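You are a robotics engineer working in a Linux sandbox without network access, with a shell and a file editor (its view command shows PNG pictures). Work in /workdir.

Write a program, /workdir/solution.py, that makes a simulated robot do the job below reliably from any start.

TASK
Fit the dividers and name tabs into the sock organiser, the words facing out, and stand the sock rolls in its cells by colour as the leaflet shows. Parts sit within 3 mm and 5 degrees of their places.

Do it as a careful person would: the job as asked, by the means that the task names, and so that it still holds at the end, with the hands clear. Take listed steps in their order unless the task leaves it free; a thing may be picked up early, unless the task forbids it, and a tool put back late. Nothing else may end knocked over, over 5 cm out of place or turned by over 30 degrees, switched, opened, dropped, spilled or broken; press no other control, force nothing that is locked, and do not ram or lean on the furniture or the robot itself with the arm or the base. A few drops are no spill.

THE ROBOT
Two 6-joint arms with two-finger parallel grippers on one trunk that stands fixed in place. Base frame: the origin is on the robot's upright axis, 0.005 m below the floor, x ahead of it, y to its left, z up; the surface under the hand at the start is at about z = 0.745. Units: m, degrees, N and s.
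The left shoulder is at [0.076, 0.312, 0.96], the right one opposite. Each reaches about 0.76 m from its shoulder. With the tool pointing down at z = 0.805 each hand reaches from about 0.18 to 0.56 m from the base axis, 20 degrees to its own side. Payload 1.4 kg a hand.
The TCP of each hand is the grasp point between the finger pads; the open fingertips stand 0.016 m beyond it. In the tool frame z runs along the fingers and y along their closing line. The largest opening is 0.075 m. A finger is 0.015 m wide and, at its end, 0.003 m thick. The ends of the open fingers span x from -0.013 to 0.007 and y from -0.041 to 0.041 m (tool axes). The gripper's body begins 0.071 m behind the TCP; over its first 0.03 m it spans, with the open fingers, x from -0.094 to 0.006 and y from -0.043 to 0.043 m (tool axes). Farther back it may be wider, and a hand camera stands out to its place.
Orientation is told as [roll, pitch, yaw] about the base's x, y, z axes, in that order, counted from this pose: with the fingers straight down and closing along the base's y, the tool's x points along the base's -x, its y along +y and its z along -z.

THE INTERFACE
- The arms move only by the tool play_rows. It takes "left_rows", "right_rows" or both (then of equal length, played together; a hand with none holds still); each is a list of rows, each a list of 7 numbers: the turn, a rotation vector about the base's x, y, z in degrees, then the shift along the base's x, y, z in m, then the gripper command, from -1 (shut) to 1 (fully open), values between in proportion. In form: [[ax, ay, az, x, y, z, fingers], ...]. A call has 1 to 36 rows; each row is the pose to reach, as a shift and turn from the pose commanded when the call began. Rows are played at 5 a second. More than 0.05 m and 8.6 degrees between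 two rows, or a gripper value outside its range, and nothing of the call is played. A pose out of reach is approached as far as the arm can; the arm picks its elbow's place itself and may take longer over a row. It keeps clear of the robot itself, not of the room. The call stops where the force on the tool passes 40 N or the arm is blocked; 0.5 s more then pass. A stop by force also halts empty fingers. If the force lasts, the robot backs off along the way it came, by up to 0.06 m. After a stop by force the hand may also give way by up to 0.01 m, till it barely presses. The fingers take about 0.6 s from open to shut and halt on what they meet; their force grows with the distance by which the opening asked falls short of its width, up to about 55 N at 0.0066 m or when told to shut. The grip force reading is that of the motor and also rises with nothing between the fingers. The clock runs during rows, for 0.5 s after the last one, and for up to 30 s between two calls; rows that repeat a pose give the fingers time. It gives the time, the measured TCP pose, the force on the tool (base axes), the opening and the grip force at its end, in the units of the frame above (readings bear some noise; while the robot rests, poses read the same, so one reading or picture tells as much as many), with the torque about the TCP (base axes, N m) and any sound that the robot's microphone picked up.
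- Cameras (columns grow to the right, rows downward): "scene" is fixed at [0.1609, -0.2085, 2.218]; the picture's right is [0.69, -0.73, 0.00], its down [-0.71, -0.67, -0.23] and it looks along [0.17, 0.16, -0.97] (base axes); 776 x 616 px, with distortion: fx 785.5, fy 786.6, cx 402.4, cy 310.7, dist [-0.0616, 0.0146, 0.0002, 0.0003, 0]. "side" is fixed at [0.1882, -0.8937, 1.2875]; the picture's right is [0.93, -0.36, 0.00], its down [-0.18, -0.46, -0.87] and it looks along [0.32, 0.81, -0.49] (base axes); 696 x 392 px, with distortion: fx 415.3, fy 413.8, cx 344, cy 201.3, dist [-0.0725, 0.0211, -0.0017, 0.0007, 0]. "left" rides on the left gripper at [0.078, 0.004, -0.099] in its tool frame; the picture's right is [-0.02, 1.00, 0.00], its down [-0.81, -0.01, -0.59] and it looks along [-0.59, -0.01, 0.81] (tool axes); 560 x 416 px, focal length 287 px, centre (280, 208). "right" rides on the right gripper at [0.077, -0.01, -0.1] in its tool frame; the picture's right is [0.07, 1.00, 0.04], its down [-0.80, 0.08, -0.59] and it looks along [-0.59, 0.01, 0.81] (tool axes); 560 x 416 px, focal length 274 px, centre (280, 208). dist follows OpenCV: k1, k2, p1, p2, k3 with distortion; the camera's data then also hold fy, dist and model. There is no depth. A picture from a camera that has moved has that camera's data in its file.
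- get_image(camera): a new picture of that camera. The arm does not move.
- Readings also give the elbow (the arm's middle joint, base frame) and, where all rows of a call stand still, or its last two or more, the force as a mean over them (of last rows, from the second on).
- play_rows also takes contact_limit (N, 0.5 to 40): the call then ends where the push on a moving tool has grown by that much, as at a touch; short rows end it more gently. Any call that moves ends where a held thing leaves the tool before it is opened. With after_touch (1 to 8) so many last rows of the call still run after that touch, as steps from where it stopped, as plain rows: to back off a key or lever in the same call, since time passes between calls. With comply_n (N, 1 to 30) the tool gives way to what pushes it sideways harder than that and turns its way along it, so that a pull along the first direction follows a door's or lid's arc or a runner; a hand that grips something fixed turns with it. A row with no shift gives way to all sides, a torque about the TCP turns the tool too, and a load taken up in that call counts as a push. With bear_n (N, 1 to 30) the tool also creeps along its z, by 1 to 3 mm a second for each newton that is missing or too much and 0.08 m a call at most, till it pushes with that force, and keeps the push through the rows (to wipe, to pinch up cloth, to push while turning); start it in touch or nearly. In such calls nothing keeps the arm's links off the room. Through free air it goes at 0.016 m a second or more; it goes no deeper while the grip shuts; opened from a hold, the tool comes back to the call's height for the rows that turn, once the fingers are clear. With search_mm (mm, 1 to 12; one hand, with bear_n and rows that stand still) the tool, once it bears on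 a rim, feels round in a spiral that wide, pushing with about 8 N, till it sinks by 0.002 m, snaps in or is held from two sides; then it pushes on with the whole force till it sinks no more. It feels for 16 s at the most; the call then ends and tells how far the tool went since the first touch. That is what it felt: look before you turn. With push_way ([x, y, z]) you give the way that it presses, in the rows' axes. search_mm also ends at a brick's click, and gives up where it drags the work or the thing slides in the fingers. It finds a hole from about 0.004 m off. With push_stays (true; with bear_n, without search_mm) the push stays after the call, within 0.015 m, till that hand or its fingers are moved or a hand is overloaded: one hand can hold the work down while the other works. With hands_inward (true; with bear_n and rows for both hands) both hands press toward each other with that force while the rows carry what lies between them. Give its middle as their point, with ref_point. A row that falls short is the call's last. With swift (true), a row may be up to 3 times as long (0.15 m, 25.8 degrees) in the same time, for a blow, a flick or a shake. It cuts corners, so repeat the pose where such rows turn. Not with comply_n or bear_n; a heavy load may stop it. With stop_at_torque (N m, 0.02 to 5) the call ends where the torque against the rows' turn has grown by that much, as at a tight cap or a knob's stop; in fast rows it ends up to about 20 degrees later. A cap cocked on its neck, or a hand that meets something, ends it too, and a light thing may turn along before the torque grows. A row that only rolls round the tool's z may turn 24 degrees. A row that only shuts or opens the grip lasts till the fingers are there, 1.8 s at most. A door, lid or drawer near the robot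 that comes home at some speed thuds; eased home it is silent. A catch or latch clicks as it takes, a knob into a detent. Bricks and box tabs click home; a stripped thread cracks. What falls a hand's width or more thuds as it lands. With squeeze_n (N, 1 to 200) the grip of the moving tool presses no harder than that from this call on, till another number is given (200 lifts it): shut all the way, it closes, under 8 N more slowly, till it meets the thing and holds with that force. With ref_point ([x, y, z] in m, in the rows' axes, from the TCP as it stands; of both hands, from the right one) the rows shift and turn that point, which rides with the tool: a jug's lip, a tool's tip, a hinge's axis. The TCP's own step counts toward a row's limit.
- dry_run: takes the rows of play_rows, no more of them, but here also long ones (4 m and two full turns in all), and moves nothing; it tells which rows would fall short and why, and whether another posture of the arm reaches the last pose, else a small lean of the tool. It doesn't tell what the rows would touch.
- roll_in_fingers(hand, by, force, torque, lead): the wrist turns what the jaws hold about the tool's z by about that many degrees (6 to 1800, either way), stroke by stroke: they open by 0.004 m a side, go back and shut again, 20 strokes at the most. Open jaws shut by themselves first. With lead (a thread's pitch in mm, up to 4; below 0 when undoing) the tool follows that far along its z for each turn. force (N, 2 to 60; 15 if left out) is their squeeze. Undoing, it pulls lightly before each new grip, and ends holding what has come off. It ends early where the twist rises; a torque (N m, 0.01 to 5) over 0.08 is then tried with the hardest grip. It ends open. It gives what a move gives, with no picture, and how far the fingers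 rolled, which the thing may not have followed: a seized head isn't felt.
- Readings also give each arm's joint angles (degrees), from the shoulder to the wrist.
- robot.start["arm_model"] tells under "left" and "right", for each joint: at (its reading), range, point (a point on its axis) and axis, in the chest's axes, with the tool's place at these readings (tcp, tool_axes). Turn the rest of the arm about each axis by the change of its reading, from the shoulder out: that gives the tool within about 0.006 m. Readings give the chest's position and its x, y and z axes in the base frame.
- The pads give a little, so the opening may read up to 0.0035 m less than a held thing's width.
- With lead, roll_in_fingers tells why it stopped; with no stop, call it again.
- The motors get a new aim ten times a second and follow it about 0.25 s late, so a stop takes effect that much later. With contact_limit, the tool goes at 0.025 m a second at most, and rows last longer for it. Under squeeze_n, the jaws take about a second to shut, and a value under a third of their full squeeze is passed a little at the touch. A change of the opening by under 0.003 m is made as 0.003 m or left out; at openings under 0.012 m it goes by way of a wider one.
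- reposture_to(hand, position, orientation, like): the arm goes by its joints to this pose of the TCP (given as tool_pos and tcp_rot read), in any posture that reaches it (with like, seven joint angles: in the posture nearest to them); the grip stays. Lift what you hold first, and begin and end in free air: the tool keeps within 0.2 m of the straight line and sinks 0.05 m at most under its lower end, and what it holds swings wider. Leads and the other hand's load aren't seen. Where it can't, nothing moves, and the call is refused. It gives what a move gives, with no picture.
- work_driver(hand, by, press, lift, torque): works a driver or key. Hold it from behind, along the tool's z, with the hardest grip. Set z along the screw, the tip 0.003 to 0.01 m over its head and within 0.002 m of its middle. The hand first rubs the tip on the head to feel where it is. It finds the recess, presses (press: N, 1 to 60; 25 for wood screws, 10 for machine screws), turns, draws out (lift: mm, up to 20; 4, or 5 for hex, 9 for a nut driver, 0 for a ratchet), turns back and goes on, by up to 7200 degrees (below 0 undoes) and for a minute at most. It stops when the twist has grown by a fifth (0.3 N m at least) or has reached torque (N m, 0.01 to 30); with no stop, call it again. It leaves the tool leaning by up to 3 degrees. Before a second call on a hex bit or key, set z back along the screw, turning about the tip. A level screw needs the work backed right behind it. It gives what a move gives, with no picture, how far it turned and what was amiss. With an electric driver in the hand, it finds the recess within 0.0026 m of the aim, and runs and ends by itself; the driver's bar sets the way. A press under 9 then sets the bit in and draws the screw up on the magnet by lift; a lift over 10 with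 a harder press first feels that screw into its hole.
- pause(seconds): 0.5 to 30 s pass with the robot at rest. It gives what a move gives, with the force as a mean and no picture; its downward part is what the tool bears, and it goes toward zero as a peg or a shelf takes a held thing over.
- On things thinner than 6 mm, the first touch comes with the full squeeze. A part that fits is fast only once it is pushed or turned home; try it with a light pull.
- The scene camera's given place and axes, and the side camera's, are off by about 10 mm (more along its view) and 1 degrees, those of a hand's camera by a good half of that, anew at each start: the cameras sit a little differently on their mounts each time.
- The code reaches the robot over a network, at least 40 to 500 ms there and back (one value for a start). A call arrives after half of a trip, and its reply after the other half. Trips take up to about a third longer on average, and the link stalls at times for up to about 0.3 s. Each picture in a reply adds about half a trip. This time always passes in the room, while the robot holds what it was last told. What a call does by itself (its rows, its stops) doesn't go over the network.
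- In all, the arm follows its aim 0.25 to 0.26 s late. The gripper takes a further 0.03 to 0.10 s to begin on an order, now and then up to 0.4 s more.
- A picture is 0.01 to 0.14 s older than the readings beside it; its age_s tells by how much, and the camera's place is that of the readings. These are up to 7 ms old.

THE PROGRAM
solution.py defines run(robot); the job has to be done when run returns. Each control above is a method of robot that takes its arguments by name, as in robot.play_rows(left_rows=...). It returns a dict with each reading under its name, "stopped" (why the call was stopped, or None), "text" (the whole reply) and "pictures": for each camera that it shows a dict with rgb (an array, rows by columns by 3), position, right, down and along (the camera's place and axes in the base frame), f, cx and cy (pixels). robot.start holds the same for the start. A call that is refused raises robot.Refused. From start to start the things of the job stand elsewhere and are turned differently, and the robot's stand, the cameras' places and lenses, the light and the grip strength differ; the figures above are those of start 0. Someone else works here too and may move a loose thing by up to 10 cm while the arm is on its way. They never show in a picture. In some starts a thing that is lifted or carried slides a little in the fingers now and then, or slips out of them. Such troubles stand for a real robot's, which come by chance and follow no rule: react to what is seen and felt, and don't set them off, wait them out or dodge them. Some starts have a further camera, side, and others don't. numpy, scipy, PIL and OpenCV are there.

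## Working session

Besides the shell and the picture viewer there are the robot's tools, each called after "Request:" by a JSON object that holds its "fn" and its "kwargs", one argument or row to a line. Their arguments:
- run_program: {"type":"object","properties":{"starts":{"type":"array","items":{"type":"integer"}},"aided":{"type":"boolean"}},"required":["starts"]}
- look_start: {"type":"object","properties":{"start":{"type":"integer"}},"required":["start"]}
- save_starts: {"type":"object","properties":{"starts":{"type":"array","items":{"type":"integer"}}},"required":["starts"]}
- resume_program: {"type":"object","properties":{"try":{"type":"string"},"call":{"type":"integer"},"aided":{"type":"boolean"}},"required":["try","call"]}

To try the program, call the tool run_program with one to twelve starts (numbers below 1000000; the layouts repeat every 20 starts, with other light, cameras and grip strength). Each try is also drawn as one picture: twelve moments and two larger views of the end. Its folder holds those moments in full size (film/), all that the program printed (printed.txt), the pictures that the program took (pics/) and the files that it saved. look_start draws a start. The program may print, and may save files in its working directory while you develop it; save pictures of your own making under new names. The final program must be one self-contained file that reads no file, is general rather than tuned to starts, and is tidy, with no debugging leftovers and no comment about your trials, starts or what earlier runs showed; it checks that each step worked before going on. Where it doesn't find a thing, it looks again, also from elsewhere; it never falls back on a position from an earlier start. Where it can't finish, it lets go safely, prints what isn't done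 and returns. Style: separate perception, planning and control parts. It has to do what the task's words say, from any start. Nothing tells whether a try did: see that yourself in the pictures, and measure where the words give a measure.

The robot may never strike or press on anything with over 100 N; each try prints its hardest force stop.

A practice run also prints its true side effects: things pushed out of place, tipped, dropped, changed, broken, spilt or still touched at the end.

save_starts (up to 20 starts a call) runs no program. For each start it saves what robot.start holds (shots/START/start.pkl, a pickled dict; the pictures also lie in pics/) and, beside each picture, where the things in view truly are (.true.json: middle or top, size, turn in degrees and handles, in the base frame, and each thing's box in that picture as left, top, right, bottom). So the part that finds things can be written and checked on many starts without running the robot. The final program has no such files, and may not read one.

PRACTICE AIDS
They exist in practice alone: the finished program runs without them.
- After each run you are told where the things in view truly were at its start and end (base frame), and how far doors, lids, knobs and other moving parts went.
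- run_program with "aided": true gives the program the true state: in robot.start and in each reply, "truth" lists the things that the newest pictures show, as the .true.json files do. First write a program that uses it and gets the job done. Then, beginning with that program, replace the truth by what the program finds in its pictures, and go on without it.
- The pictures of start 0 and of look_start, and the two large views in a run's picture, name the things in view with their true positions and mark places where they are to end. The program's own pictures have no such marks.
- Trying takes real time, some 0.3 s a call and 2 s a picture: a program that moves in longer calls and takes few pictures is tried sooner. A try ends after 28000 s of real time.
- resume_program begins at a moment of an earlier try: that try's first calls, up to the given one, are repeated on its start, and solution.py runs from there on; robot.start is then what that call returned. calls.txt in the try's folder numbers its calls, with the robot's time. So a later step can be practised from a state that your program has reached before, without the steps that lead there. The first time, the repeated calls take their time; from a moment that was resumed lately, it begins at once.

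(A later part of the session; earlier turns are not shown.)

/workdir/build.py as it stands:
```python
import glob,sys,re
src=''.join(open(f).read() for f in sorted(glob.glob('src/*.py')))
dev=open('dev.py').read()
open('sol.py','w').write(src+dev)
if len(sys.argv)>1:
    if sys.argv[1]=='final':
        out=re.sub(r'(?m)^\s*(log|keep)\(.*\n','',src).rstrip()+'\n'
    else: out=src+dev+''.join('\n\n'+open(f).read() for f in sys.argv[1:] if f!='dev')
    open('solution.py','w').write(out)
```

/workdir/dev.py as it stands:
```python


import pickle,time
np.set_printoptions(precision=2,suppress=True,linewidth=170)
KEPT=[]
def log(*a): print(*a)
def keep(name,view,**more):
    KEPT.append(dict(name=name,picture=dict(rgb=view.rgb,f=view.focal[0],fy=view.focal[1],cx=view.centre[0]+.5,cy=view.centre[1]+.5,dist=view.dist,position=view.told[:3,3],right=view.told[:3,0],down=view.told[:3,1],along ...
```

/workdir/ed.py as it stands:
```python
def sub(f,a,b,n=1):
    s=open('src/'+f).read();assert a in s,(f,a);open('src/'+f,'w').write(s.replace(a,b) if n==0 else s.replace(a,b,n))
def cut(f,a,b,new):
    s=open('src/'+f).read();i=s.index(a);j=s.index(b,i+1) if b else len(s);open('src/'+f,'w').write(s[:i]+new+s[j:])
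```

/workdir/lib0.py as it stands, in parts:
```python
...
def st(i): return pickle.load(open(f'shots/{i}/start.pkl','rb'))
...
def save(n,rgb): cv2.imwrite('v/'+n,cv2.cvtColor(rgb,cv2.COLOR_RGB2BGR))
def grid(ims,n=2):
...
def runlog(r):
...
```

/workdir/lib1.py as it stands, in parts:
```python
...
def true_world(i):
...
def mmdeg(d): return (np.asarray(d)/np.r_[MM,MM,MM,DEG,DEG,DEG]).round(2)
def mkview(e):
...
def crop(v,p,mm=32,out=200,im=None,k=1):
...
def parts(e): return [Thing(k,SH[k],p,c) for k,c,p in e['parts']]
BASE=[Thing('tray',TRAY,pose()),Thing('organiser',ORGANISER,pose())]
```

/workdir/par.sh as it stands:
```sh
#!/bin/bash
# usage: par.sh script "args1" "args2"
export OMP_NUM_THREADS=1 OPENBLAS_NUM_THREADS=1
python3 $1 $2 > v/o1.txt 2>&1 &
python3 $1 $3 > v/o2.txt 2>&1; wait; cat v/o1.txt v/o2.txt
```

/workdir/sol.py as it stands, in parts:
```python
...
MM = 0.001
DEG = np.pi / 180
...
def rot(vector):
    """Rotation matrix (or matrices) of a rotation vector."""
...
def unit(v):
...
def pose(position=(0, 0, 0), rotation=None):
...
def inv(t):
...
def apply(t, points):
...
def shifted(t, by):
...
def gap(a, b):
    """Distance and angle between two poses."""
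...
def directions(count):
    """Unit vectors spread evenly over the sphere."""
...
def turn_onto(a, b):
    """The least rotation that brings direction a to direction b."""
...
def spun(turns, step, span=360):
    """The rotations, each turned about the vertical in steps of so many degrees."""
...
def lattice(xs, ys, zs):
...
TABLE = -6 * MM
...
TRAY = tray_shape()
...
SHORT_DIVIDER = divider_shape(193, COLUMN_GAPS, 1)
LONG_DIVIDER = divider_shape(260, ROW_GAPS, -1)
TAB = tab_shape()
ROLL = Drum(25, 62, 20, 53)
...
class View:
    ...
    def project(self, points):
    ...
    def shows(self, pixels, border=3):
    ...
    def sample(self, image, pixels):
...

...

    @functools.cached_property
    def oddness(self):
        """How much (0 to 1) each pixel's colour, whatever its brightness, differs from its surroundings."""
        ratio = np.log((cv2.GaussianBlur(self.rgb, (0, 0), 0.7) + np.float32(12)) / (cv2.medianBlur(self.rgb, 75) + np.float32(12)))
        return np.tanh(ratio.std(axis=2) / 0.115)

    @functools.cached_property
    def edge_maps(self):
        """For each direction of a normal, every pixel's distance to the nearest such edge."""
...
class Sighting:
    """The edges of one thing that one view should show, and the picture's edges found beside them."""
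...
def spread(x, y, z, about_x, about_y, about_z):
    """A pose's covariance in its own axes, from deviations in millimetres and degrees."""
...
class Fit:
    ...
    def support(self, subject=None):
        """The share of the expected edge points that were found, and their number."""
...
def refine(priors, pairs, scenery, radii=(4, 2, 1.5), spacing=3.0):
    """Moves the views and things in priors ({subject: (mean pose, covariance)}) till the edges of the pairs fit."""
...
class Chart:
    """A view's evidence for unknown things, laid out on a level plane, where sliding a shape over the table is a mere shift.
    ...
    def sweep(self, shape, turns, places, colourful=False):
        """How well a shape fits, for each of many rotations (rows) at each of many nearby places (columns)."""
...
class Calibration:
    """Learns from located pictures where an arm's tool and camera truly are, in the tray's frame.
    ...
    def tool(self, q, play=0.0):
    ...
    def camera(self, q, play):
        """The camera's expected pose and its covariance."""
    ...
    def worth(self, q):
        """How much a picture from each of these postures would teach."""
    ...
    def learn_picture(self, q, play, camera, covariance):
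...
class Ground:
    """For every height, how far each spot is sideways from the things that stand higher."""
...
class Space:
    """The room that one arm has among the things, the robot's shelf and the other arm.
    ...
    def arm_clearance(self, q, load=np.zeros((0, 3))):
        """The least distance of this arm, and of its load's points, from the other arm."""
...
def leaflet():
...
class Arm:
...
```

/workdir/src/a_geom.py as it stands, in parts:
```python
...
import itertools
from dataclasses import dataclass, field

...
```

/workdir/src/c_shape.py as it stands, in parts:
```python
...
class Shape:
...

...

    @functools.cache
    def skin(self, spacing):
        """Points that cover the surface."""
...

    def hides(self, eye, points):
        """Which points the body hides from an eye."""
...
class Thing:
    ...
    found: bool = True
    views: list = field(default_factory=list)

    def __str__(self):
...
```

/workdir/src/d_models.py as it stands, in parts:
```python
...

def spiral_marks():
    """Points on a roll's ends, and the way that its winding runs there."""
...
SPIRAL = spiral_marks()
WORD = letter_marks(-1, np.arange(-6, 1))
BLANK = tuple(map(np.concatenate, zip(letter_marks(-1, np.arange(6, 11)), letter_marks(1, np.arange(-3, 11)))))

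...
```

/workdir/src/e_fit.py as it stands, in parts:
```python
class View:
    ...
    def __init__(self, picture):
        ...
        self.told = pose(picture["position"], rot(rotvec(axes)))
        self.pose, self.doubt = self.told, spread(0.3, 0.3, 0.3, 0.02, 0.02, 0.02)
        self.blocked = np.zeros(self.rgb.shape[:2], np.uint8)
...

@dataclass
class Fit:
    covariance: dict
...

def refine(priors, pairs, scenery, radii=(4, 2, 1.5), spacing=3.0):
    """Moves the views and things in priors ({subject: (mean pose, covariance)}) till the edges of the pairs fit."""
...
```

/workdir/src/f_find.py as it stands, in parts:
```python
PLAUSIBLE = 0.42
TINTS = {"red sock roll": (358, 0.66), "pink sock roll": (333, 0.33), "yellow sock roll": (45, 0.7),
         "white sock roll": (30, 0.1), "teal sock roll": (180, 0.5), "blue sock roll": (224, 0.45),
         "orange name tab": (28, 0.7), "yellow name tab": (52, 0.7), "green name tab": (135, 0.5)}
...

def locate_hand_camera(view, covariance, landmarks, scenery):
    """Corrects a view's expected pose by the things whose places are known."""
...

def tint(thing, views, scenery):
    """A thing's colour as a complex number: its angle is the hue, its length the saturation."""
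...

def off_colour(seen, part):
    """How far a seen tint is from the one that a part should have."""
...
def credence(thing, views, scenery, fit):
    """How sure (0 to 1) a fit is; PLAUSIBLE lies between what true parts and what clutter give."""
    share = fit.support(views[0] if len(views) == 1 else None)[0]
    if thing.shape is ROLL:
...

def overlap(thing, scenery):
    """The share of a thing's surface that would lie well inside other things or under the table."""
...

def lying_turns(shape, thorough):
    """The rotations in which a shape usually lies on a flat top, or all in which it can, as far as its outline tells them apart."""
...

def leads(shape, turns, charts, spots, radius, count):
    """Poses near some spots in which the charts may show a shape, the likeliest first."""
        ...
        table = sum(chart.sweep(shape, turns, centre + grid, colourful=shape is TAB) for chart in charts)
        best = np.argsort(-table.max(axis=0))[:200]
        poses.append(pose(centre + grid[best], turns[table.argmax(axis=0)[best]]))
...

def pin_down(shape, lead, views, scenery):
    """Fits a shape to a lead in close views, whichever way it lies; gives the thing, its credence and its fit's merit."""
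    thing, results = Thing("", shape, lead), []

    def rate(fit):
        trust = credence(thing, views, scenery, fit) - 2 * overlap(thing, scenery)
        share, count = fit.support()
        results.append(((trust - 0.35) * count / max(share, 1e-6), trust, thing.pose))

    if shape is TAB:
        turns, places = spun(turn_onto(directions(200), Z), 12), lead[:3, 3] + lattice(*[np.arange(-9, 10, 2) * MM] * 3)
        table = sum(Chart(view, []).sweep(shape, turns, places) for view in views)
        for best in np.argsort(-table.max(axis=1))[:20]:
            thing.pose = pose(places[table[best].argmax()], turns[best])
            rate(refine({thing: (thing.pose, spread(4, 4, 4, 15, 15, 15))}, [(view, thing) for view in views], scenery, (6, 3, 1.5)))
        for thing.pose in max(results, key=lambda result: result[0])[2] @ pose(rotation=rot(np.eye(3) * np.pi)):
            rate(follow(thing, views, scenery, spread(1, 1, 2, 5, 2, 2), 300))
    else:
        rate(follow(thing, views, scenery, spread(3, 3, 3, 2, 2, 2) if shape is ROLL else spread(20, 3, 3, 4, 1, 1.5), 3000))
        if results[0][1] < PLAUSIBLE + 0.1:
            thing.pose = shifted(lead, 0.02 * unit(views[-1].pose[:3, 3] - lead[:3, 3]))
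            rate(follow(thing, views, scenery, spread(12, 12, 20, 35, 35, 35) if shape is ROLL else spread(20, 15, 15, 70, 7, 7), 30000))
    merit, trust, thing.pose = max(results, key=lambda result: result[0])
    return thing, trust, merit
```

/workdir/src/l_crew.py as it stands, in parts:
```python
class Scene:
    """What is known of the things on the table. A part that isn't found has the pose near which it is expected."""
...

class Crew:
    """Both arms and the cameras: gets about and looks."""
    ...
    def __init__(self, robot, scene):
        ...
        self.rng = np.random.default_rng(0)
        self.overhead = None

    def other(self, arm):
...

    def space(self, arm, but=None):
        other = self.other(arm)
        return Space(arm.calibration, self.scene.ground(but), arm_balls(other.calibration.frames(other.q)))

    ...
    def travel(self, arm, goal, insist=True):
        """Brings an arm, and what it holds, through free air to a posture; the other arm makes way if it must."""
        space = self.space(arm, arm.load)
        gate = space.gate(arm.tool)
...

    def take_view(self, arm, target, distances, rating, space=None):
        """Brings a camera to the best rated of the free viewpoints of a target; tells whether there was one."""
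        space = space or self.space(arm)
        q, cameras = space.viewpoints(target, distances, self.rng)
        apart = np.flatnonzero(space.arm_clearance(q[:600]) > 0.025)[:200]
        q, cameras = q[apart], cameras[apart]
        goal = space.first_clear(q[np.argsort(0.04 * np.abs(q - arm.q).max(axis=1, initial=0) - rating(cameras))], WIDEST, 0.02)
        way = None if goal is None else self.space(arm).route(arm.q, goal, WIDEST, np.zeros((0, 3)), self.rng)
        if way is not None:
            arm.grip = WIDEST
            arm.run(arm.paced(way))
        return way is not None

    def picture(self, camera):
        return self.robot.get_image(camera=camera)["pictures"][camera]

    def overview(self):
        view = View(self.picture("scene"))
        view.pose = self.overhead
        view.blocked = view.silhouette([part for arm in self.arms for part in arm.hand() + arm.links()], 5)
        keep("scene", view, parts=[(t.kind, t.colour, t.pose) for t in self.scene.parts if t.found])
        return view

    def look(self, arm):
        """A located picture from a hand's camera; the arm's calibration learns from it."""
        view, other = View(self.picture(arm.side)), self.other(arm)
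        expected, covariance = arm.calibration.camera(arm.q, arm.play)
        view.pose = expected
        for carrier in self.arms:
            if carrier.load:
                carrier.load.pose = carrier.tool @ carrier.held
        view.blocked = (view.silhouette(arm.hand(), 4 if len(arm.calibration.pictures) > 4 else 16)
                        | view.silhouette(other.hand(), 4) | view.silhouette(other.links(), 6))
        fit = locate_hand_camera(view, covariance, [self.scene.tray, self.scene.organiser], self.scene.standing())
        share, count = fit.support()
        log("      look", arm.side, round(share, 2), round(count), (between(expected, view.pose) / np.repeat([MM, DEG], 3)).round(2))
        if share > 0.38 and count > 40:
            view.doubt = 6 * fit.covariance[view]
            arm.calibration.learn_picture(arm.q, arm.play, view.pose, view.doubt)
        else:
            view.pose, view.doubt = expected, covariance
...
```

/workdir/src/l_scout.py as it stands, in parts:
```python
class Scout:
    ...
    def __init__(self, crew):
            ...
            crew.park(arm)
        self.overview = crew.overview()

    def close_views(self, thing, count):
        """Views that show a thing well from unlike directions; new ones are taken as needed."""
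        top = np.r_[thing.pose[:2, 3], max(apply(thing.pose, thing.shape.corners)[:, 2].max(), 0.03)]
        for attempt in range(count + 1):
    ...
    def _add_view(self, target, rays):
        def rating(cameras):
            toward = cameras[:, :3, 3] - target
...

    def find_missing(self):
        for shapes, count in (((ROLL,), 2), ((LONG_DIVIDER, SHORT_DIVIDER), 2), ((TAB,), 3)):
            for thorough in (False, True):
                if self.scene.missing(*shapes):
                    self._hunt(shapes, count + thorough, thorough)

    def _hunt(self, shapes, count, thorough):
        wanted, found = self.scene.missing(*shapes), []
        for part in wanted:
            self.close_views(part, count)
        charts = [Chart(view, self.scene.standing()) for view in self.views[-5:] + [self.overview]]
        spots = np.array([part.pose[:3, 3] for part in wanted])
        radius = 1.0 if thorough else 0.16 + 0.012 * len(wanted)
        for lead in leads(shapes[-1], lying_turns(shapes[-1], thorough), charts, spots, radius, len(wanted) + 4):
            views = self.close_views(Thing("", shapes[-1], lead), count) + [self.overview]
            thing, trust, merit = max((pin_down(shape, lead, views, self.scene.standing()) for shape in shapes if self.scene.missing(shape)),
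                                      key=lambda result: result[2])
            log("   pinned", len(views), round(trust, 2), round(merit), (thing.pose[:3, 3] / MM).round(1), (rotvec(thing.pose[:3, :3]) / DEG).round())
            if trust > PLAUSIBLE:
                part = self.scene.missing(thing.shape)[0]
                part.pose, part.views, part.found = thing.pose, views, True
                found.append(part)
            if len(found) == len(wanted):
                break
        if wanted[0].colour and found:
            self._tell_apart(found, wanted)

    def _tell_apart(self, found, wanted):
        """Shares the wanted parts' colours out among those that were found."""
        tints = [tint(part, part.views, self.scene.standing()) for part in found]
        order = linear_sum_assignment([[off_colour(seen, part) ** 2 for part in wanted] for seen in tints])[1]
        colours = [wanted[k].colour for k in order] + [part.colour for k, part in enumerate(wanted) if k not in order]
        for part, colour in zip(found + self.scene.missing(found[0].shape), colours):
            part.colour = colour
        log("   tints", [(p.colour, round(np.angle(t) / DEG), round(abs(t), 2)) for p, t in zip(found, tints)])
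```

```bash
cd /workdir && cat > e1.py <<'EOF'
from ed import *
cut('f_find.py','def overlap(','def lying_turns','''def oddity(thing, scenery):
    """How much it speaks against a pose that the thing would lie inside other things, or on nothing."""
    def heights(local):
        points = apply(thing.pose, local)
        apart = [other.shape.distance(apply(inv(other.pose), points), 0.01) for other in scenery if other is not thing]
        return np.min(apart + [points[:, 2] - TABLE], axis=0)

    inside = heights(thing.shape.core) < -0.5 * MM - thing.shape.WOBBLE
    return 3 * inside.mean() + max(heights(thing.shape.skin(0.004)).min() - 3 * MM, 0) / 0.03


''')
sub('c_shape.py','''    @functools.cache
    def aspect(''','''    @functools.cached_property
    def core(self):
        """Points within the body."""
        rng = np.random.default_rng(0)
        return np.concatenate([rng.dirichlet(np.full(len(piece), 2 / len(piece)), 100) @ piece for piece in self.pieces])

    @functools.cache
    def aspect(''')
cut('f_find.py','def pin_down(',None,'''def pin_down(shape, lead, views, scenery):
    """Fits a shape, or the other divider's, to a lead in close views, whichever way it lies; gives the thing and its credence."""
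    results = []

    def attempt(shape, guess, doubt, count):
        thing = Thing("", shape, guess, views=views)
        fit = (follow(thing, views, scenery, doubt, count) if count else
               refine({thing: (guess, doubt)}, [(view, thing) for view in views], scenery, (6, 3, 1.5)))
        trust, (share, matched) = credence(thing, views, scenery, fit) - oddity(thing, scenery), fit.support()
        results.append(((trust - 0.35) * matched / max(share, 1e-6), thing, trust))

    def best():
        return max(results, key=lambda result: result[0])[1:]

    if shape is TAB:
        turns, places = spun(turn_onto(directions(200), Z), 12), lead[:3, 3] + lattice(*[np.arange(-9, 10, 2) * MM] * 3)
        table = sum(Chart(view, []).sweep(shape, turns, places) for view in views)
        for row in np.argsort(-table.max(axis=1))[:20]:
            attempt(TAB, pose(places[table[row].argmax()], turns[row]), spread(4, 4, 4, 15, 15, 15), 0)
        for flipped in best()[0].pose @ pose(rotation=rot(np.eye(3) * np.pi)):
            attempt(TAB, flipped, spread(1, 1, 2, 5, 2, 2), 300)
        return best()
    attempt(shape, lead, spread(3, 3, 3, 2, 2, 2) if shape is ROLL else spread(20, 3, 3, 4, 1, 1.5), 3000)
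    if best()[1] < PLAUSIBLE + 0.05:
        nearer = shifted(lead, 0.02 * unit(views[-1].pose[:3, 3] - lead[:3, 3]))
        attempt(shape, nearer, spread(12, 12, 20, 35, 35, 35) if shape is ROLL else spread(20, 15, 15, 70, 7, 7), 30000)
    if shape is not ROLL:
        for _, board, _ in list(results):
            for kind, flip in itertools.product((SHORT_DIVIDER, LONG_DIVIDER), (0, np.pi)):
                attempt(kind, board.pose @ pose(rotation=rot(flip * X)), spread(35, 0.7, 0.7, 2, 0.3, 0.3), 600)
    return best()


''')
sub('l_scout.py','''            thing, trust, merit = max((pin_down(shape, lead, views, self.scene.standing()) for shape in shapes if self.scene.missing(shape)),
                                      key=lambda result: result[2])
            log("   pinned", len(views), round(trust, 2), round(merit),''','''            thing, trust = pin_down(shapes[-1], lead, views, self.scene.standing())
            log("   pinned", len(views), round(trust, 2), round(thing.shape.radius / MM),''')
sub('l_scout.py','if trust > PLAUSIBLE:','if trust > PLAUSIBLE and self.scene.missing(thing.shape):')
EOF
python3 e1.py && python3 build.py && cat > t38.py <<'EOF'
# replay the scouting on recorded views
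from lib1 import *
import sys,sol
class FC:
    def __init__(s,L): s.scene=Scene(sum(leaflet(),[]));s.arms=[];s.o=mkview([e for e in L if e['name']=='scene'][0])
    def overview(s): return s.o
for r in sys.argv[1:]:
    L=runlog(r+'/');c=FC(L);S=Scout(c);k=[e['name'] for e in L].index('scene');rest=[mkview(e) for e in L[k:] if e['name']=='look']
    def add(target,rays):
        if rest: S.views.append(rest.pop(0));return True
    S._add_view=add
    sol.log=lambda *a: print(*a) if 'pinned' in a[0] and (a[3]!=37 or a[2]<.5) else None
    print('==',r);t0=time.time();S.find_missing();print(round(time.time()-t0),[str(p) for p in c.scene.missing()])
EOF
./par.sh t38.py "016_start0 016_start3" "016_start1 016_start2"
```

```text
== 016_start0
   pinned 3 0.35 37 [ 18.7 361.8  31.9] [ 0. -1.  0.]
   pinned 3 -0.03 37 [-21.9 531.5  52.8] [ 41.  20. -48.]
   pinned 3 0.11 37 [-26.3 447.4  79.8] [-11.  77.  -1.]
   pinned 3 0.1 37 [-76.1 506.3 105.8] [-48.   7.  29.]
   pinned 3 0.18 37 [-156.7  109.3   35.5] [ 2.  0. -0.]
   pinned 4 0.05 37 [ -30.3 -571.8   26.2] [74. 62. 61.]
   pinned 4 0.11 37 [-211.1  549.    56.9] [57. 86. 59.]
   pinned 4 0.17 37 [-145.5 -577.5   27.4] [68. 68. 70.]
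   pinned 4 0.18 37 [-169.4 -331.2   31.1] [74. 61. 61.]
   pinned 4 0.27 37 [-182.9  458.6   30. ] [63. 63. 73.]
   pinned 4 0.63 98 [  -0.1 -248.9   22.1] [-0.  0.  0.]
   pinned 3 0.62 131 [  -4.8 -308.9   21.6] [-4.  0.  1.]
   pinned 3 0.73 98 [   2.5 -181.7   22.3] [ 0. -0. -2.]
   pinned 4 0.69 98 [  -0.2 -206.8   22.2] [ 0. -0.  0.]
   pinned 3 -0.68 98 [  28.4 -306.9   22.3] [180.   1.  -0.]
   pinned 4 0.67 131 [  -0.  -332.9   21.9] [ 0.  0. -0.]
   pinned 4 0.75 24 [-130.3 -439.8    9.4] [-37. 110. -75.]
   pinned 4 0.69 24 [  67.9 -451.     1.4] [ -41. -103.  101.]
   pinned 4 0.76 24 [  20.9 -368.7    8.7] [-15. -33. 127.]
37 ['blue sock roll']
== 016_start3
   pinned 3 0.65 131 [  -0.  -332.9   22.1] [ 0. -0. -0.]
   pinned 4 0.63 98 [  -6.1 -230.7   22.3] [ 0. -0. -3.]
   pinned 4 0.69 98 [  -3.7 -183.    22.1] [ 0.  0. -1.]
   pinned 3 0.66 131 [  -0.2 -290.8   21.9] [ 1. -0. -0.]
   pinned 3 -0.22 98 [  14.1 -337.9   22.3] [167.  -0.  -0.]
   pinned 3 0.36 131 [ -2.3 -12.5  59.4] [-61.  -2.   1.]
   pinned 3 -1.05 131 [  -1.7 -183.    22. ] [ 0. -0. -1.]
   pinned 4 0.69 98 [  -0.1 -206.8   22.1] [ 0.  0. -0.]
   pinned 5 0.74 24 [   0.1 -389.9   17.9] [  1.  -0. -90.]
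   pinned 4 0.62 24 [-133.  -412.3   10.5] [ -14.  102. -138.]
   pinned 5 0.65 24 [  85.1 -389.8   17.5] [ -0.   1. -90.]
30 []
== 016_start1
   pinned 3 0.5 98 [  33.5 -332.7   22.1] [-180.   -0.   -0.]
   pinned 3 0.58 98 [  18.7 -186.9   22.6] [ 0.  0. -1.]
   pinned 3 0.63 98 [  -0.1 -248.9   22.7] [0. 0. 0.]
   pinned 3 0.59 131 [   0.5 -291.    22.4] [ 0.  0. -0.]
   pinned 3 -0.01 98 [ -29.7 -335.4   30.5] [ 9. -0. -0.]
   pinned 4 -0.24 131 [ -34.6 -250.4   19.6] [-171.   -0.    0.]
   pinned 3 0.21 98 [  19.3 -182.    23.7] [-166.    1.    1.]
   pinned 3 0.66 98 [   0.  -164.6   22.5] [1. 0. 0.]
   pinned 4 -0.38 98 [  -6.3 -273.4   -3.7] [24. -1.  1.]
   pinned 3 0.66 98 [   0.  -164.6   22.5] [1. 0. 0.]
   pinned 1 0.21 98 [ 137.8 -530.4   21. ] [-124. -130.    1.]
   pinned 1 0.6 98 [ 185.3 -636.2   20.9] [127. 126.   2.]
   pinned 1 0.22 98 [ 268.9 -353.5   21.1] [124. 128.   3.]
   pinned 1 0.48 98 [ 311.6 -590.8   21.4] [124. 124.   7.]
   pinned 4 0.65 24 [ -66.4 -384.4    9.2] [-30. -30.  85.]
   pinned 4 -0.28 24 [ -67.8 -385.     6. ] [ 95. 100.  41.]
   pinned 4 0.66 24 [  -0.  -390.1   17.8] [  0.   1. -90.]
   pinned 4 0.71 24 [  85.1 -390.    17.9] [  1.   0. -90.]
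64 ['long divider']
== 016_start2
   pinned 3 0.72 98 [  -9.4 -248.8   22.2] [0. 0. 1.]
   pinned 3 0.79 98 [  -1.1 -144.3   22.3] [ 0. -0.  7.]
   pinned 3 0.77 98 [  -0.1 -206.9   22.1] [ 0. -0.  0.]
   pinned 3 0.75 131 [  -0.3 -290.8   22.2] [-0.  0. -0.]
   pinned 3 0.72 131 [  -3.3 -314.    21.8] [0. 0. 1.]
   pinned 5 0.75 24 [ -39.1 -404.2   10.4] [-86. -51.  56.]
   pinned 4 0.68 24 [-136.2 -391.6    7.6] [-48. -96.  95.]
   pinned 4 0.75 24 [  55.9 -441.6    8.1] [-62. -43.  28.]
22 []
```

```bash
cd /workdir && cat > t39.py <<'EOF'
from lib1 import *
import sys
ims=[]
for r in sys.argv[1:]:
    L=runlog(r+'/');P=parts(L[-1]);k=[e['name'] for e in L].index('scene');V=[mkview(e) for e in L[k:] if e['name']=='look']
    for t in P:
        if t.shape is TAB:
            vs=[v for v in sorted(V,key=lambda v:gap(v.pose,t.pose)[0]) if v.shows(v.project(t.pose[None,:3,3]))[0]][:3]+[mkview(L[k])]
            ims+=[crop(v,t.pose[:3,3],30,110) for v in vs]
save('a.png',grid(ims,12))
EOF
python3 t39.py 016_start0 016_start2 016_start3
```

```text
(no output)
```

View /workdir/v/a.png

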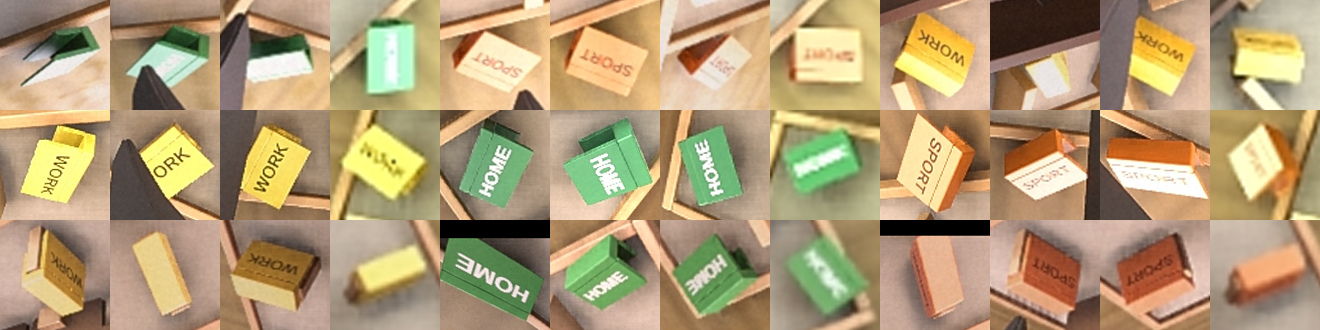

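```bash
cd /workdir && cat > e2.py <<'EOF'
from ed import *
cut('f_find.py','def tint(','def off_colour','''def colours(thing, view, scenery, points):
    """The colours that a view shows at points on a thing, less those that are overexposed."""
    seen = Sighting(view, thing, scenery, 1, (points, np.ones_like(points)))
    rgb = view.sample(view.rgb, view.project(apply(thing.pose, seen.points))) if len(seen) else np.zeros((0, 3))
    return np.vstack([(99, 99, 99), rgb[rgb.max(axis=1) < 250]])


def tint(thing, views, scenery):
    """A thing's colour against the tray's grey, as a complex number: its angle is the hue, its length the saturation."""
    tray, floor = Thing("tray", TRAY, pose()), lattice(np.arange(-145, 150, 15), np.arange(-405, 410, 15), [0]) * MM
    rgb = np.concatenate([colours(thing, view, scenery, thing.shape.skin(0.002)) / np.median(colours(tray, view, scenery, floor), axis=0)
                          for view in views])
    hue, saturation, _ = cv2.cvtColor(rgb[None].astype(np.float32), cv2.COLOR_RGB2HSV)[0].T
    vivid = (saturation * np.exp(1j * hue * DEG))[saturation >= np.median(saturation)]
    return complex(np.median(vivid.real), np.median(vivid.imag))


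''')
EOF
python3 e2.py && python3 build.py && cat > t40.py <<'EOF'
from lib1 import *
import sys,collections
D=collections.defaultdict(list)
for r in sys.argv[1:]:
    L=runlog(r+'/');P=parts(L[-1]);k=[e['name'] for e in L].index('scene');V=[mkview(e) for e in L[k:] if e['name']=='look']
    S=Scout.__new__(Scout);S.views=V;S._add_view=lambda *a:False
    for t in P:
        if t.colour: D[str(t)].append(tint(t,S.close_views(t,2)+[mkview(L[k])],BASE+P))
for k,v in sorted(D.items()): print(k,round(np.angle(np.mean(v))/DEG),round(abs(np.mean(v)),2),'|',' '.join(f'{np.angle(x)/DEG:.0f}/{abs(x):.2f}' for x in v))
EOF
python3 t40.py 016_start0 016_start1 016_start2 016_start3
```

```text
blue sock roll -133 0.6 | -133/0.57 -131/0.58 -130/0.59 -135/0.65 -136/0.60 -133/0.58 -134/0.61
green name tab 141 0.45 | 142/0.43 135/0.47 154/0.47 132/0.45
orange name tab 29 0.54 | 25/0.51 49/0.41 28/0.77 18/0.52
pink sock roll -68 0.28 | -89/0.28 -79/0.28 -69/0.26 -78/0.26 -75/0.29 -68/0.32 -53/0.29 -38/0.32
red sock roll -12 0.53 | -14/0.57 -13/0.52 5/0.55 -2/0.50 -23/0.53 -26/0.52 -10/0.55 -10/0.56
teal sock roll -160 0.58 | -160/0.56 -160/0.59 -157/0.55 -153/0.57 -164/0.59 -163/0.58 -162/0.57 -161/0.59
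white sock roll -141 0.24 | -140/0.19 -137/0.23 -140/0.24 -135/0.29 -141/0.24 -140/0.23 -147/0.24 -147/0.24
yellow name tab 64 0.43 | 44/0.54 135/0.47 53/0.58 46/0.52
yellow sock roll 51 0.52 | 48/0.48 49/0.48 55/0.50 53/0.54 51/0.51 49/0.54 47/0.65 53/0.50
```

```bash
cd /workdir && cat > e3.py <<'EOF'
from ed import *
sub('f_find.py',"cv2.cvtColor(rgb[None].astype(np.float32), cv2.COLOR_RGB2HSV)","cv2.cvtColor((rgb[None] * TRAY_COLOUR).astype(np.float32), cv2.COLOR_RGB2HSV)")
sub('f_find.py',"A thing's colour against the tray's grey,","A thing's colour, judged against the tray's,")
sub('f_find.py',"PLAUSIBLE = 0.42\n","PLAUSIBLE = 0.42\nTRAY_COLOUR = (1, 0.86, 0.78)\n")
EOF
python3 e3.py && python3 build.py && python3 t40.py 016_start0 016_start1 016_start2 016_start3
```

```text
blue sock roll -129 0.48 | -128/0.45 -126/0.46 -125/0.48 -133/0.55 -133/0.49 -127/0.46 -131/0.50
green name tab 119 0.39 | 118/0.36 112/0.42 137/0.39 110/0.42
orange name tab 24 0.65 | 22/0.62 37/0.54 24/0.82 17/0.63
pink sock roll -25 0.35 | -33/0.31 -30/0.33 -21/0.35 -27/0.34 -31/0.35 -31/0.39 -18/0.38 -15/0.41
red sock roll -4 0.61 | -6/0.63 -4/0.59 7/0.64 3/0.60 -12/0.59 -14/0.59 -4/0.62 -4/0.63
teal sock roll -166 0.46 | -166/0.44 -165/0.47 -162/0.43 -156/0.45 -171/0.48 -169/0.46 -168/0.44 -167/0.48
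white sock roll -11 0.11 | 4/0.15 -1/0.13 17/0.15 -94/0.13 -29/0.11 -17/0.12 4/0.09 -4/0.15
yellow name tab 50 0.52 | 36/0.64 112/0.42 42/0.67 37/0.63
yellow sock roll 40 0.63 | 38/0.59 38/0.60 43/0.61 42/0.64 40/0.62 39/0.64 39/0.73 42/0.61
```

```bash
cd /workdir && cat > e4.py <<'EOF'
from ed import *
cut('f_find.py','TINTS =','def locate_hand_camera','''TINTS = {"red sock roll": (356, 0.6), "pink sock roll": (335, 0.35), "yellow sock roll": (40, 0.63),
         "white sock roll": (0, 0.1), "teal sock roll": (194, 0.46), "blue sock roll": (231, 0.48),
         "orange name tab": (21, 0.66), "yellow name tab": (38, 0.63), "green name tab": (119, 0.4)}


def locate_fixed_camera(view, tray):
    """Finds the tray in a fixed camera's picture and sets that camera's pose in the tray's frame; gives the support."""
    usual = Thing("tray", TRAY, level(0.45, 0.02, 0.745, 0))
    grid = lattice(np.arange(-0.16, 0.16, 0.008), np.arange(-0.2, 0.2, 0.008), np.arange(-15, 16, 1.5) * DEG)
    places, results = usual.pose @ pose(grid * (1, 1, 0), rot(grid * Z)), []
    for place in search(usual, places, spread(3, 3, 8, 0.1, 0.1, 0.5), [Sighting(view, usual, [], 4)], (4, 2.5, 1.5), 8):
        view.pose = inv(place) @ view.told
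        fit = refine({view: (view.pose, spread(25, 25, 25, 1, 1, 1))}, [(view, tray)], [], (4, 2.5, 1.5, 1), 2)
        results.append((fit.support()[0], view.pose))
    support, view.pose = max(results, key=lambda result: result[0])
    return support


def find_organiser(organiser, views, scenery):
    """The pose in which some views show the organiser, if it has slid over the tray; else the one that it has."""
    likeness = Thing("organiser", ORGANISER, organiser.pose)
    fit = follow(likeness, views, [thing for thing in scenery if thing is not organiser], spread(45, 45, 0.05, 0.01, 0.01, 12), 20000)
    return likeness.pose if fit.support()[0] > PLAUSIBLE and fit.merit() > 15 else organiser.pose


''')
sub('f_find.py','def oddity(','''def track(thing, views, scenery, frame, doubts):
    """Follows a thing within ever wider doubts about a frame that is fixed to it; gives the credence.

    A wider doubt counts only where it explains the views clearly better.
    """
    expected, results = thing.pose, []
    for rank, doubt in enumerate(doubts):
        thing.pose = expected
        fit = follow(thing, views, scenery, carried_over(doubt, inv(frame) @ expected), 500 * 5 ** rank)
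        results.append((fit.merit() - 0.08 * rank * fit.support()[1], credence(thing, views, scenery, fit), thing.pose))
        log("      track", rank, round(results[-1][0]), round(results[-1][1], 2), np.array([fit.support(v) for v in views]).ravel(), between(frame, thing.pose @ inv(expected) @ frame) / np.repeat([MM, DEG], 3))
        _, trust, thing.pose = max(results, key=lambda result: result[0])
        if rank and trust > PLAUSIBLE + 0.08:
            break
    return trust


def is_gone(thing, views, scenery):
    """Whether the views show a thing's place well, but not the thing."""
    likeness, others = Thing(thing.kind, thing.shape, thing.pose), [other for other in scenery if other is not thing]
    fit = refine({likeness: (thing.pose, spread(1, 1, 1, 1, 1, 1))}, [(view, likeness) for view in views], others)
    return fit.expected() > 80 and credence(likeness, views, others, fit) < PLAUSIBLE - 0.04


def oddity(''')
sub('f_find.py','share = fit.support(views[0] if len(views) == 1 else None)[0]','share = fit.support()[0]')
sub('f_find.py','''        trust, (share, matched) = credence(thing, views, scenery, fit) - oddity(thing, scenery), fit.support()
        results.append(((trust - 0.35) * matched / max(share, 1e-6), thing, trust))''','''        trust = credence(thing, views, scenery, fit) - oddity(thing, scenery)
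        results.append(((trust - Fit.CLUTTER) * fit.expected(), thing, trust))''')
sub('f_find.py','Thing("", shape, guess, views=views)','Thing("", shape, guess)')
cut('f_find.py','def leads(','        best = np.argsort(-table.max(axis=0))','''def leads(shape, turns, charts, spots, radius, organiser, count):
    """Poses near some spots in which the charts may show a shape, the likeliest first."""
    tile, heights = 0.04, [1, 5, 9, 13, 17] if shape is TAB else [shape.corners[:, 2].max() / MM - 1]
    centres = lattice(np.arange(-0.2, 0.3, tile) + tile / 2, np.arange(-0.6, 0.59, tile) + tile / 2, [0])
    poses, scores = [], []
    for centre in centres[cKDTree(spots[:, :2]).query(centres[:, :2])[0] < radius]:
        floors = [0, 8, 30, 52] if covers(organiser, centre, tile / 2) else [0]
        grid = lattice(*[np.arange(-tile / 2, tile / 2, 2 * MM)] * 2, np.unique(np.add.outer(floors, heights)) * MM)
        table = sum(chart.sweep(shape, turns, centre + grid, colourful=shape is TAB) for chart in charts)
''')
sub('d_models.py','def spiral_marks():','''def covers(thing, point, margin=0.0):
    """Whether a point lies within a thing's bounds, as seen from above."""
    return np.all(np.abs(apply(inv(thing.pose), point))[:2] < thing.shape.corners.max(axis=0)[:2] + margin)


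def spiral_marks():''')
sub('d_models.py','WORD = letter_marks(-1, np.arange(-6, 1))\n','')
cut('e_fit.py','@dataclass\nclass Fit','def refine(','''def carried_over(covariance, t):
    """From one pose's covariance, that of a second pose which is fixed at t in the first."""
    turn, lever = t[:3, :3].T, np.cross(t[:3, 3], np.eye(3))
    change = np.block([[turn, turn @ lever], [0 * turn, turn]])
    return change @ covariance @ change.T


@dataclass
class Fit:
    CLUTTER = 0.35

    covariance: dict
    matches: dict

    def _weights(self, subject):
        return np.concatenate([[0.0]] + [w for pair, w in self.matches.items() if subject is None or subject in pair])

    def expected(self, subject=None):
        return len(self._weights(subject))

    def support(self, subject=None):
        """The share of the expected edge points that were found, and their number."""
        return self._weights(subject).mean(), self._weights(subject).sum()

    def merit(self, subject=None):
        """How many more edge points were found than clutter would give."""
        return (self._weights(subject) - self.CLUTTER).sum()


''')
sub('c_shape.py','    views: list = field(default_factory=list)\n','    tint: complex = 0j\n')
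sub('a_geom.py','import dataclass, field','import dataclass')
sub('c_shape.py','''    def hides(self''','''    def travel(self, a, b):
        """How far the body's farthest corner goes from one pose to another."""
        return np.linalg.norm(apply(a, self.corners) - apply(b, self.corners), axis=1).max()

    def hides(self''')

cut('l_crew.py','class Scene:','class Crew:','')
open('src/j_goal.py','a').write('''def racks():
    """The poses in which a divider stands in one of the tray's racks."""
    return [level(0, y * MM, 0.022, 0) for y in RACKS]


class Scene:
    """What is known of the things on the table. A part that isn't found has the pose near which it is expected."""

    def __init__(self, slots):
        self.tray, self.organiser = Thing("tray", TRAY, pose()), Thing("organiser", ORGANISER, pose())
        self.parts = [Thing(slot.kind, slot.shape, pose(STOCK[slot.kind]), slot.colour, found=False) for slot in slots]
        self._ground = (None, None)

    def standing(self, *but):
        return [thing for thing in [self.tray, self.organiser] + self.parts if thing.found and thing not in but]

    def missing(self, *shapes):
        return [part for part in self.parts if not part.found and (not shapes or part.shape in shapes)]

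    def contents(self):
        return [part for part in self.parts if part.found and covers(self.organiser, part.pose[:3, 3])]

    def ground(self, *but):
        things = self.standing(*but)
        state = np.array([thing.pose for thing in things]).tobytes()
        if self._ground[0] != state:
            self._ground = (state, Ground(things))
        return self._ground[1]

    def move_organiser(self, place):
        """Notes where the organiser, with all that is in it, now stands; tells whether that is anywhere new."""
        if ORGANISER.travel(self.organiser.pose, place) < 1.2 * MM:
            return False
        log("!! organiser moved", between(self.organiser.pose, place) / np.repeat([MM, DEG], 3))
        change = place @ inv(self.organiser.pose)
        for thing in self.contents() + [self.organiser]:
            thing.pose = change @ thing.pose
        return True

    def strike_off(self, parts, views):
        """Counts those of the parts as missing that are gone from their places in some close views; gives them."""
        gone = [part for part in parts
                if part.found and is_gone(part, [view for view in views if gap(view.pose, part.pose)[0] < 0.32], self.standing())]
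        for part in gone:
            log("!! gone", part, (part.pose[:3, 3] / MM).round())
            part.found = False
        return gone


''')

cut('l_crew.py','    def take_view(',None,'''    def take_view(self, arm, target, distances, rating, space=None):
        """Brings a camera to the best rated of the free viewpoints of a target; tells whether there was one."""
        space = space or self.space(arm)
        q, cameras = space.viewpoints(target, distances, self.rng)
        apart = np.flatnonzero(space.arm_clearance(q[:600]) > 0.025)[:250]
        if not len(apart):
            return False
        q, cameras = q[apart], cameras[apart]
        order = np.argsort(0.04 * np.abs(q - arm.q).max(axis=1) - rating(q, cameras))
        goal = space.first_clear(q[order], WIDEST, 0.018 + 1.5 * arm.calibration.doubt)
        way = None if goal is None else self.space(arm).route(arm.q, goal, WIDEST, np.zeros((0, 3)), self.rng)
        if way is not None:
            arm.grip = WIDEST
            arm.run(arm.paced(way))
        return way is not None

    def picture(self, camera):
        return View(self.robot.get_image(camera=camera)["pictures"][camera])

    def overview(self):
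        view = self.picture(self.fixed_camera)
        view.pose = self.fixed_pose
        view.blocked = view.silhouette([part for arm in self.arms for part in arm.hand() + arm.links()], 5)
        keep("scene", view, org=self.scene.organiser.pose, parts=[(t.kind, t.colour, t.pose) for t in self.scene.parts if t.found])
        return view

    def look(self, arm):
        """A located picture from a hand's camera; the arm's calibration learns from it."""
        view, other, scene = self.picture(arm.side), self.other(arm), self.scene
        expected, covariance = arm.calibration.camera(arm.q, arm.play)
        view.pose = expected
        view.blocked = (view.silhouette(arm.hand(), 4 if len(arm.calibration.pictures) > 4 else 16)
                        | view.silhouette(other.hand(), 4) | view.silhouette(other.links(), 6))
        for last in (False, False, True):
            for carrier in self.arms:
                if carrier.load:
                    carrier.load.pose = carrier.tool @ carrier.held
            view.pose = expected
            fit = locate_hand_camera(view, covariance, [scene.tray, scene.organiser], scene.standing())
            located = view.pose
            if last or not scene.move_organiser(self._organiser_in(view, fit, expected, covariance)):
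                break
        share, count = fit.support()
        log("      look", len(KEPT), arm.side, round(share, 2), round(count), np.array([fit.support(t) for t in scene.standing()[:2]]).ravel(), (between(expected, located) / np.repeat([MM, DEG], 3)).round(2))
        view.pose = expected
        if share > 0.38 and count > 40:
            view.pose = located
            arm.calibration.learn_picture(arm.q, arm.play, located, 6 * fit.covariance[view])
        keep("look", view, side=arm.side, q=arm.q, play=arm.play, aim=arm.aim, tool=arm.tool, opening=arm.opening, cov=6 * fit.covariance[view], share=share, count=count, org=scene.organiser.pose, parts=[(t.kind, t.colour, t.pose) for t in self.scene.parts if t.found], t=arm.reply['t'])
        return view

    def _organiser_in(self, view, fit, expected, covariance):
        """Where a hand camera's view puts the organiser; if it doesn't agree with the tray at all, the overview is asked."""
        scene, landmarks, before = self.scene, [self.scene.tray, self.scene.organiser], self.scene.organiser.pose
        if min(map(fit.merit, landmarks)) < -3:
            place = find_organiser(scene.organiser, [self.overview()], scene.standing())
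            if ORGANISER.travel(before, place) > 3 * MM:
                return place
        refine({view: (expected, 4 * covariance), scene.organiser: (before, spread(0.7, 0.7, 0.01, 0.001, 0.001, 0.25))},
               [(view, thing) for thing in landmarks], scene.standing(), (3, 1.5), 4)
        place, scene.organiser.pose = scene.organiser.pose, before
        return place

    def set_up(self):
        """Brings the arms out of the fixed cameras' way, and finds the tray and the organiser."""
        for arm in self.arms:
            arm.send(arm.paced(self.parking(arm)))
        for self.fixed_camera in 2 * [camera for camera in ("scene", "side") if camera in self.robot.start["pictures"]]:
            view = self.picture(self.fixed_camera)
            if locate_fixed_camera(view, self.scene.tray) > Fit.CLUTTER:
                break
        else:
            raise Setback("the tray isn't seen")
        self.fixed_pose = view.pose
        self.scene.move_organiser(find_organiser(self.scene.organiser, [view], []))
        base = level(0, 0, 0, heading(view.pose @ inv(view.told)))
        base = shifted(base, view.pose[:3, 3] - apply(base, view.told[:3, 3]))
        for arm in self.arms:
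            arm.calibration = Calibration(arm.kinematics, base, inv(arm.read_tool) @ self.picture(arm.side).told)

    def calibrate(self, arm):
        """Learns an arm's true geometry from unlike views of the tray; the first is taken with the tool pointing down."""
        calibration = arm.calibration

        def rating(q, _):
            return 0.08 * calibration.worth(q) if calibration.pictures else -calibration.tool(q)[:, 2, 2]

        for turn in range(20):
            target = np.array([-0.02, np.sign(arm.kinematics.foot[1]) * 0.06 * (turn % 3), 0.075])
            if self.take_view(arm, target, (0.2, 0.3) if len(calibration.pictures) < 2 else (0.14, 0.28), rating):
                self.look(arm)
            if len(calibration.pictures) >= 8:
                return self.park(arm)
        raise Setback(f"the camera of the {arm} doesn't find the tray")


''')
sub('l_crew.py','        self.overhead = None\n','        self.fixed_camera = self.fixed_pose = None\n')
sub('l_crew.py','''    def space(self, arm, but=None):
        other = self.other(arm)
        return Space(arm.calibration, self.scene.ground(but),''','''    def space(self, arm):
        other = self.other(arm)
        return Space(arm.calibration, self.scene.ground(arm.load),''')
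sub('l_crew.py','self.space(arm, arm.load)','self.space(arm)',0)
sub('e_fit.py','self.pose, self.doubt = self.told, spread(0.3, 0.3, 0.3, 0.02, 0.02, 0.02)','self.pose = self.told')

sub('l_scout.py','def rating(cameras):','def rating(_, cameras):')
sub('l_scout.py','''        self.overview = crew.overview()
''','''        self.overview = crew.overview()
        place = find_organiser(self.scene.organiser, [self.overview], self.scene.standing())
        if ORGANISER.travel(self.scene.organiser.pose, place) > 3 * MM:
            self.scene.move_organiser(place)
''')
cut('l_scout.py','    def find_missing(',None,'''    def find_missing(self):
        for shapes, count in (((ROLL,), 2), ((LONG_DIVIDER, SHORT_DIVIDER), 2), ((TAB,), 3)):
            for thorough in (False, True):
                if self.scene.missing(*shapes):
                    self._hunt(shapes, count + thorough, thorough)
        for shape in (ROLL, TAB):
            self._share_out_colours([part for part in self.scene.parts if part.shape is shape])

    def _hunt(self, shapes, count, thorough):
        scene, shape, found = self.scene, shapes[-1], {}
        for part in scene.missing(*shapes):
            self.close_views(part, count)
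        scene.strike_off(scene.parts, self.views)
        wanted = scene.missing(*shapes)
        charts = [Chart(view, scene.standing()) for view in self.views[-5:] + [self.overview]]
        spots, radius = np.array([part.pose[:3, 3] for part in wanted]), 1.0 if thorough else 0.16 + 0.012 * len(wanted)
        for lead in leads(shape, lying_turns(shape, thorough), charts, spots, radius, scene.organiser, len(wanted) + 5):
            views = self.close_views(Thing("", shape, lead), count) + [self.overview]
            if len(views) > 1:
                thing, trust = pin_down(shape, lead, views, scene.standing() + list(found))
                log("   pinned", len(views), round(trust, 2), round(thing.shape.radius / MM), (thing.pose[:3, 3] / MM).round(1), (rotvec(thing.pose[:3, :3]) / DEG).round())
                if trust > PLAUSIBLE:
                    found[thing] = views
            if len(found) == len(wanted):
                break
        while found:
            thing, views = found.popitem()
            scenery = scene.standing() + list(found)
            if len(shapes) > 1:
                thing, _ = pin_down(thing.shape, thing.pose, views, scenery)
                log("   again", round(_, 2), round(thing.shape.radius / MM), (thing.pose[:3, 3] / MM).round(1), (rotvec(thing.pose[:3, :3]) / DEG).round())
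            for part in scene.missing(thing.shape)[:1]:
                part.pose, part.tint, part.found = thing.pose, tint(thing, views, scenery), True

    @staticmethod
    def _share_out_colours(parts):
        """Names the colours of the parts that are found so that they fit best all together; the others get the rest."""
        found = [part for part in parts if part.found]
        misfits = np.reshape([off_colour(seen.tint, part) ** 2 for seen in found for part in parts], (-1, len(parts)))
        order = list(linear_sum_assignment(misfits)[1])
        names = [parts[k].colour for k in order + [k for k in range(len(parts)) if k not in order]]
        for part, name in zip(sorted(parts, key=lambda part: not part.found), names):
            part.colour = name
        log("   tints", ' '.join(f"{p.colour}:{np.angle(p.tint) / DEG:.0f}/{abs(p.tint):.2f}" for p in found))


''')
EOF
python3 e4.py && python3 build.py && cat > t41.py <<'EOF'
from lib1 import *
import sys
for i in map(int,sys.argv[1:]):
    s=st(i);W,th=true_world(i);out=[]
    for cam in ('scene','side'):
        if cam not in s['pictures']: continue
        v=View(s['pictures'][cam]);t0=time.time();sup=locate_fixed_camera(v,th[0]);t1=time.time()
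        o=find_organiser(th[1],[v],[])
        out.append(f"{cam} {sup:.2f} {mmdeg(between(inv(W)@v.told,v.pose)).round(0)[:3]} {mmdeg(between(pose(),o))[[0,1,5]]} {t1-t0:.1f}s {time.time()-t1:.1f}s")
    print(i,*out)
EOF
./par.sh t41.py "$(seq 0 9)" "$(seq 10 19)"
```

```text
0 scene 0.62 [ 7.  0. 13.] [-0.67  0.09  0.  ] 1.5s 0.5s side 0.48 [5. 5. 5.] [0.19 7.81 0.16] 1.4s 0.4s
1 scene 0.51 [-2.  2. 14.] [ 0.13  0.28 -0.03] 1.3s 0.5s side 0.23 [10.  2. -2.] [-15.19  16.48   2.24] 1.2s 0.5s
2 scene 0.59 [-10.  -4.  -4.] [-0.02 -0.09  0.02] 1.4s 0.5s side 0.45 [  5.  -1. -21.] [ 0.04 -1.11  0.02] 1.4s 0.5s
3 scene 0.63 [-15.   2.   4.] [-0.54 -0.    0.03] 1.6s 0.5s side 0.42 [-22.   1.   4.] [0. 0. 0.] 1.1s 0.4s
4 scene 0.57 [-4. -6.  6.] [-0.3   0.3  -0.13] 1.4s 0.5s side 0.43 [ 6. -3.  4.] [-0.54  3.76 -0.  ] 1.3s 0.5s
5 scene 0.57 [ -6.  12. -12.] [-0.52  0.4   0.06] 1.5s 0.5s side 0.35 [15. 11.  1.] [0. 0. 0.] 1.3s 0.5s
6 scene 0.56 [-1. 11.  1.] [-0.06  0.09 -0.08] 1.7s 0.6s side 0.48 [ 7.  5. -9.] [-0.61  0.42  0.15] 1.3s 0.5s
7 scene 0.59 [-1.  1. -4.] [-0.67 -0.07 -0.01] 1.5s 0.5s side 0.44 [2. 1. 4.] [-0.19 -2.94  0.13] 1.2s 0.5s
8 scene 0.59 [-5. -4. 11.] [-0.24 -0.26 -0.03] 1.4s 0.5s side 0.40 [-11.  -3.   4.] [ -3.69 -12.09   0.57] 1.4s 0.5s
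9 scene 0.56 [ 12.  -6. -12.] [-0.19 -0.19 -0.1 ] 1.3s 0.5s side 0.44 [ 5.  3. -3.] [ 0.15 -0.21 -0.04] 1.3s 0.5s
10 scene 0.54 [ 1.  4. -0.] [0. 0. 0.] 1.6s 0.5s side 0.48 [-5.  9. -6.] [ 0.95 -6.06  0.01] 1.2s 0.5s
11 scene 0.59 [-8. 12. 10.] [-0.13  0.01  0.02] 1.4s 0.5s side 0.42 [10. -2.  8.] [-0.19 -0.95 -0.25] 1.1s 0.5s
12 scene 0.61 [  3. -16.  14.] [-0.25 -0.23 -0.15] 1.4s 0.5s side 0.42 [-3. -3. -2.] [-0.32  0.09 -0.2 ] 1.3s 0.5s
13 scene 0.54 [-6. -8. -3.] [-0.39  0.37 -0.02] 1.4s 0.6s side 0.28 [-24. -16. -17.] [0. 0. 0.] 1.4s 0.4s
14 scene 0.63 [ 2.  0. -7.] [-0.17  0.01 -0.03] 1.5s 0.5s side 0.40 [ 3. -0.  0.] [ 0.35  4.33 -0.1 ] 1.3s 0.5s
15 scene 0.52 [ 6. -9. -4.] [-0.36  0.35  0.09] 1.5s 0.5s side 0.44 [  6.   4. -10.] [-0.13  1.72  0.01] 1.3s 0.6s
16 scene 0.49 [ 1. -2. 11.] [ 0.55 -0.23 -0.03] 1.6s 0.5s side 0.31 [11. 11. -3.] [0. 0. 0.] 1.2s 0.4s
17 scene 0.57 [ 6. -4. -9.] [ 0.24 -0.26 -0.05] 1.6s 0.6s side 0.43 [ -4.  -5. -15.] [ 1.41 -9.93  0.37] 1.4s 0.5s
18 scene 0.57 [ -4. -13.  14.] [-0.61 -0.35  0.02] 1.5s 0.5s side 0.45 [-3.  2.  8.] [-0.4   0.31 -0.02] 1.4s 0.5s
19 scene 0.62 [ -7. -16.  -2.] [-0.46 -0.23  0.15] 1.4s 0.5s side 0.41 [ 4. -0. 13.] [ 0.69 -3.55  0.1 ] 1.3s 0.4s
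```

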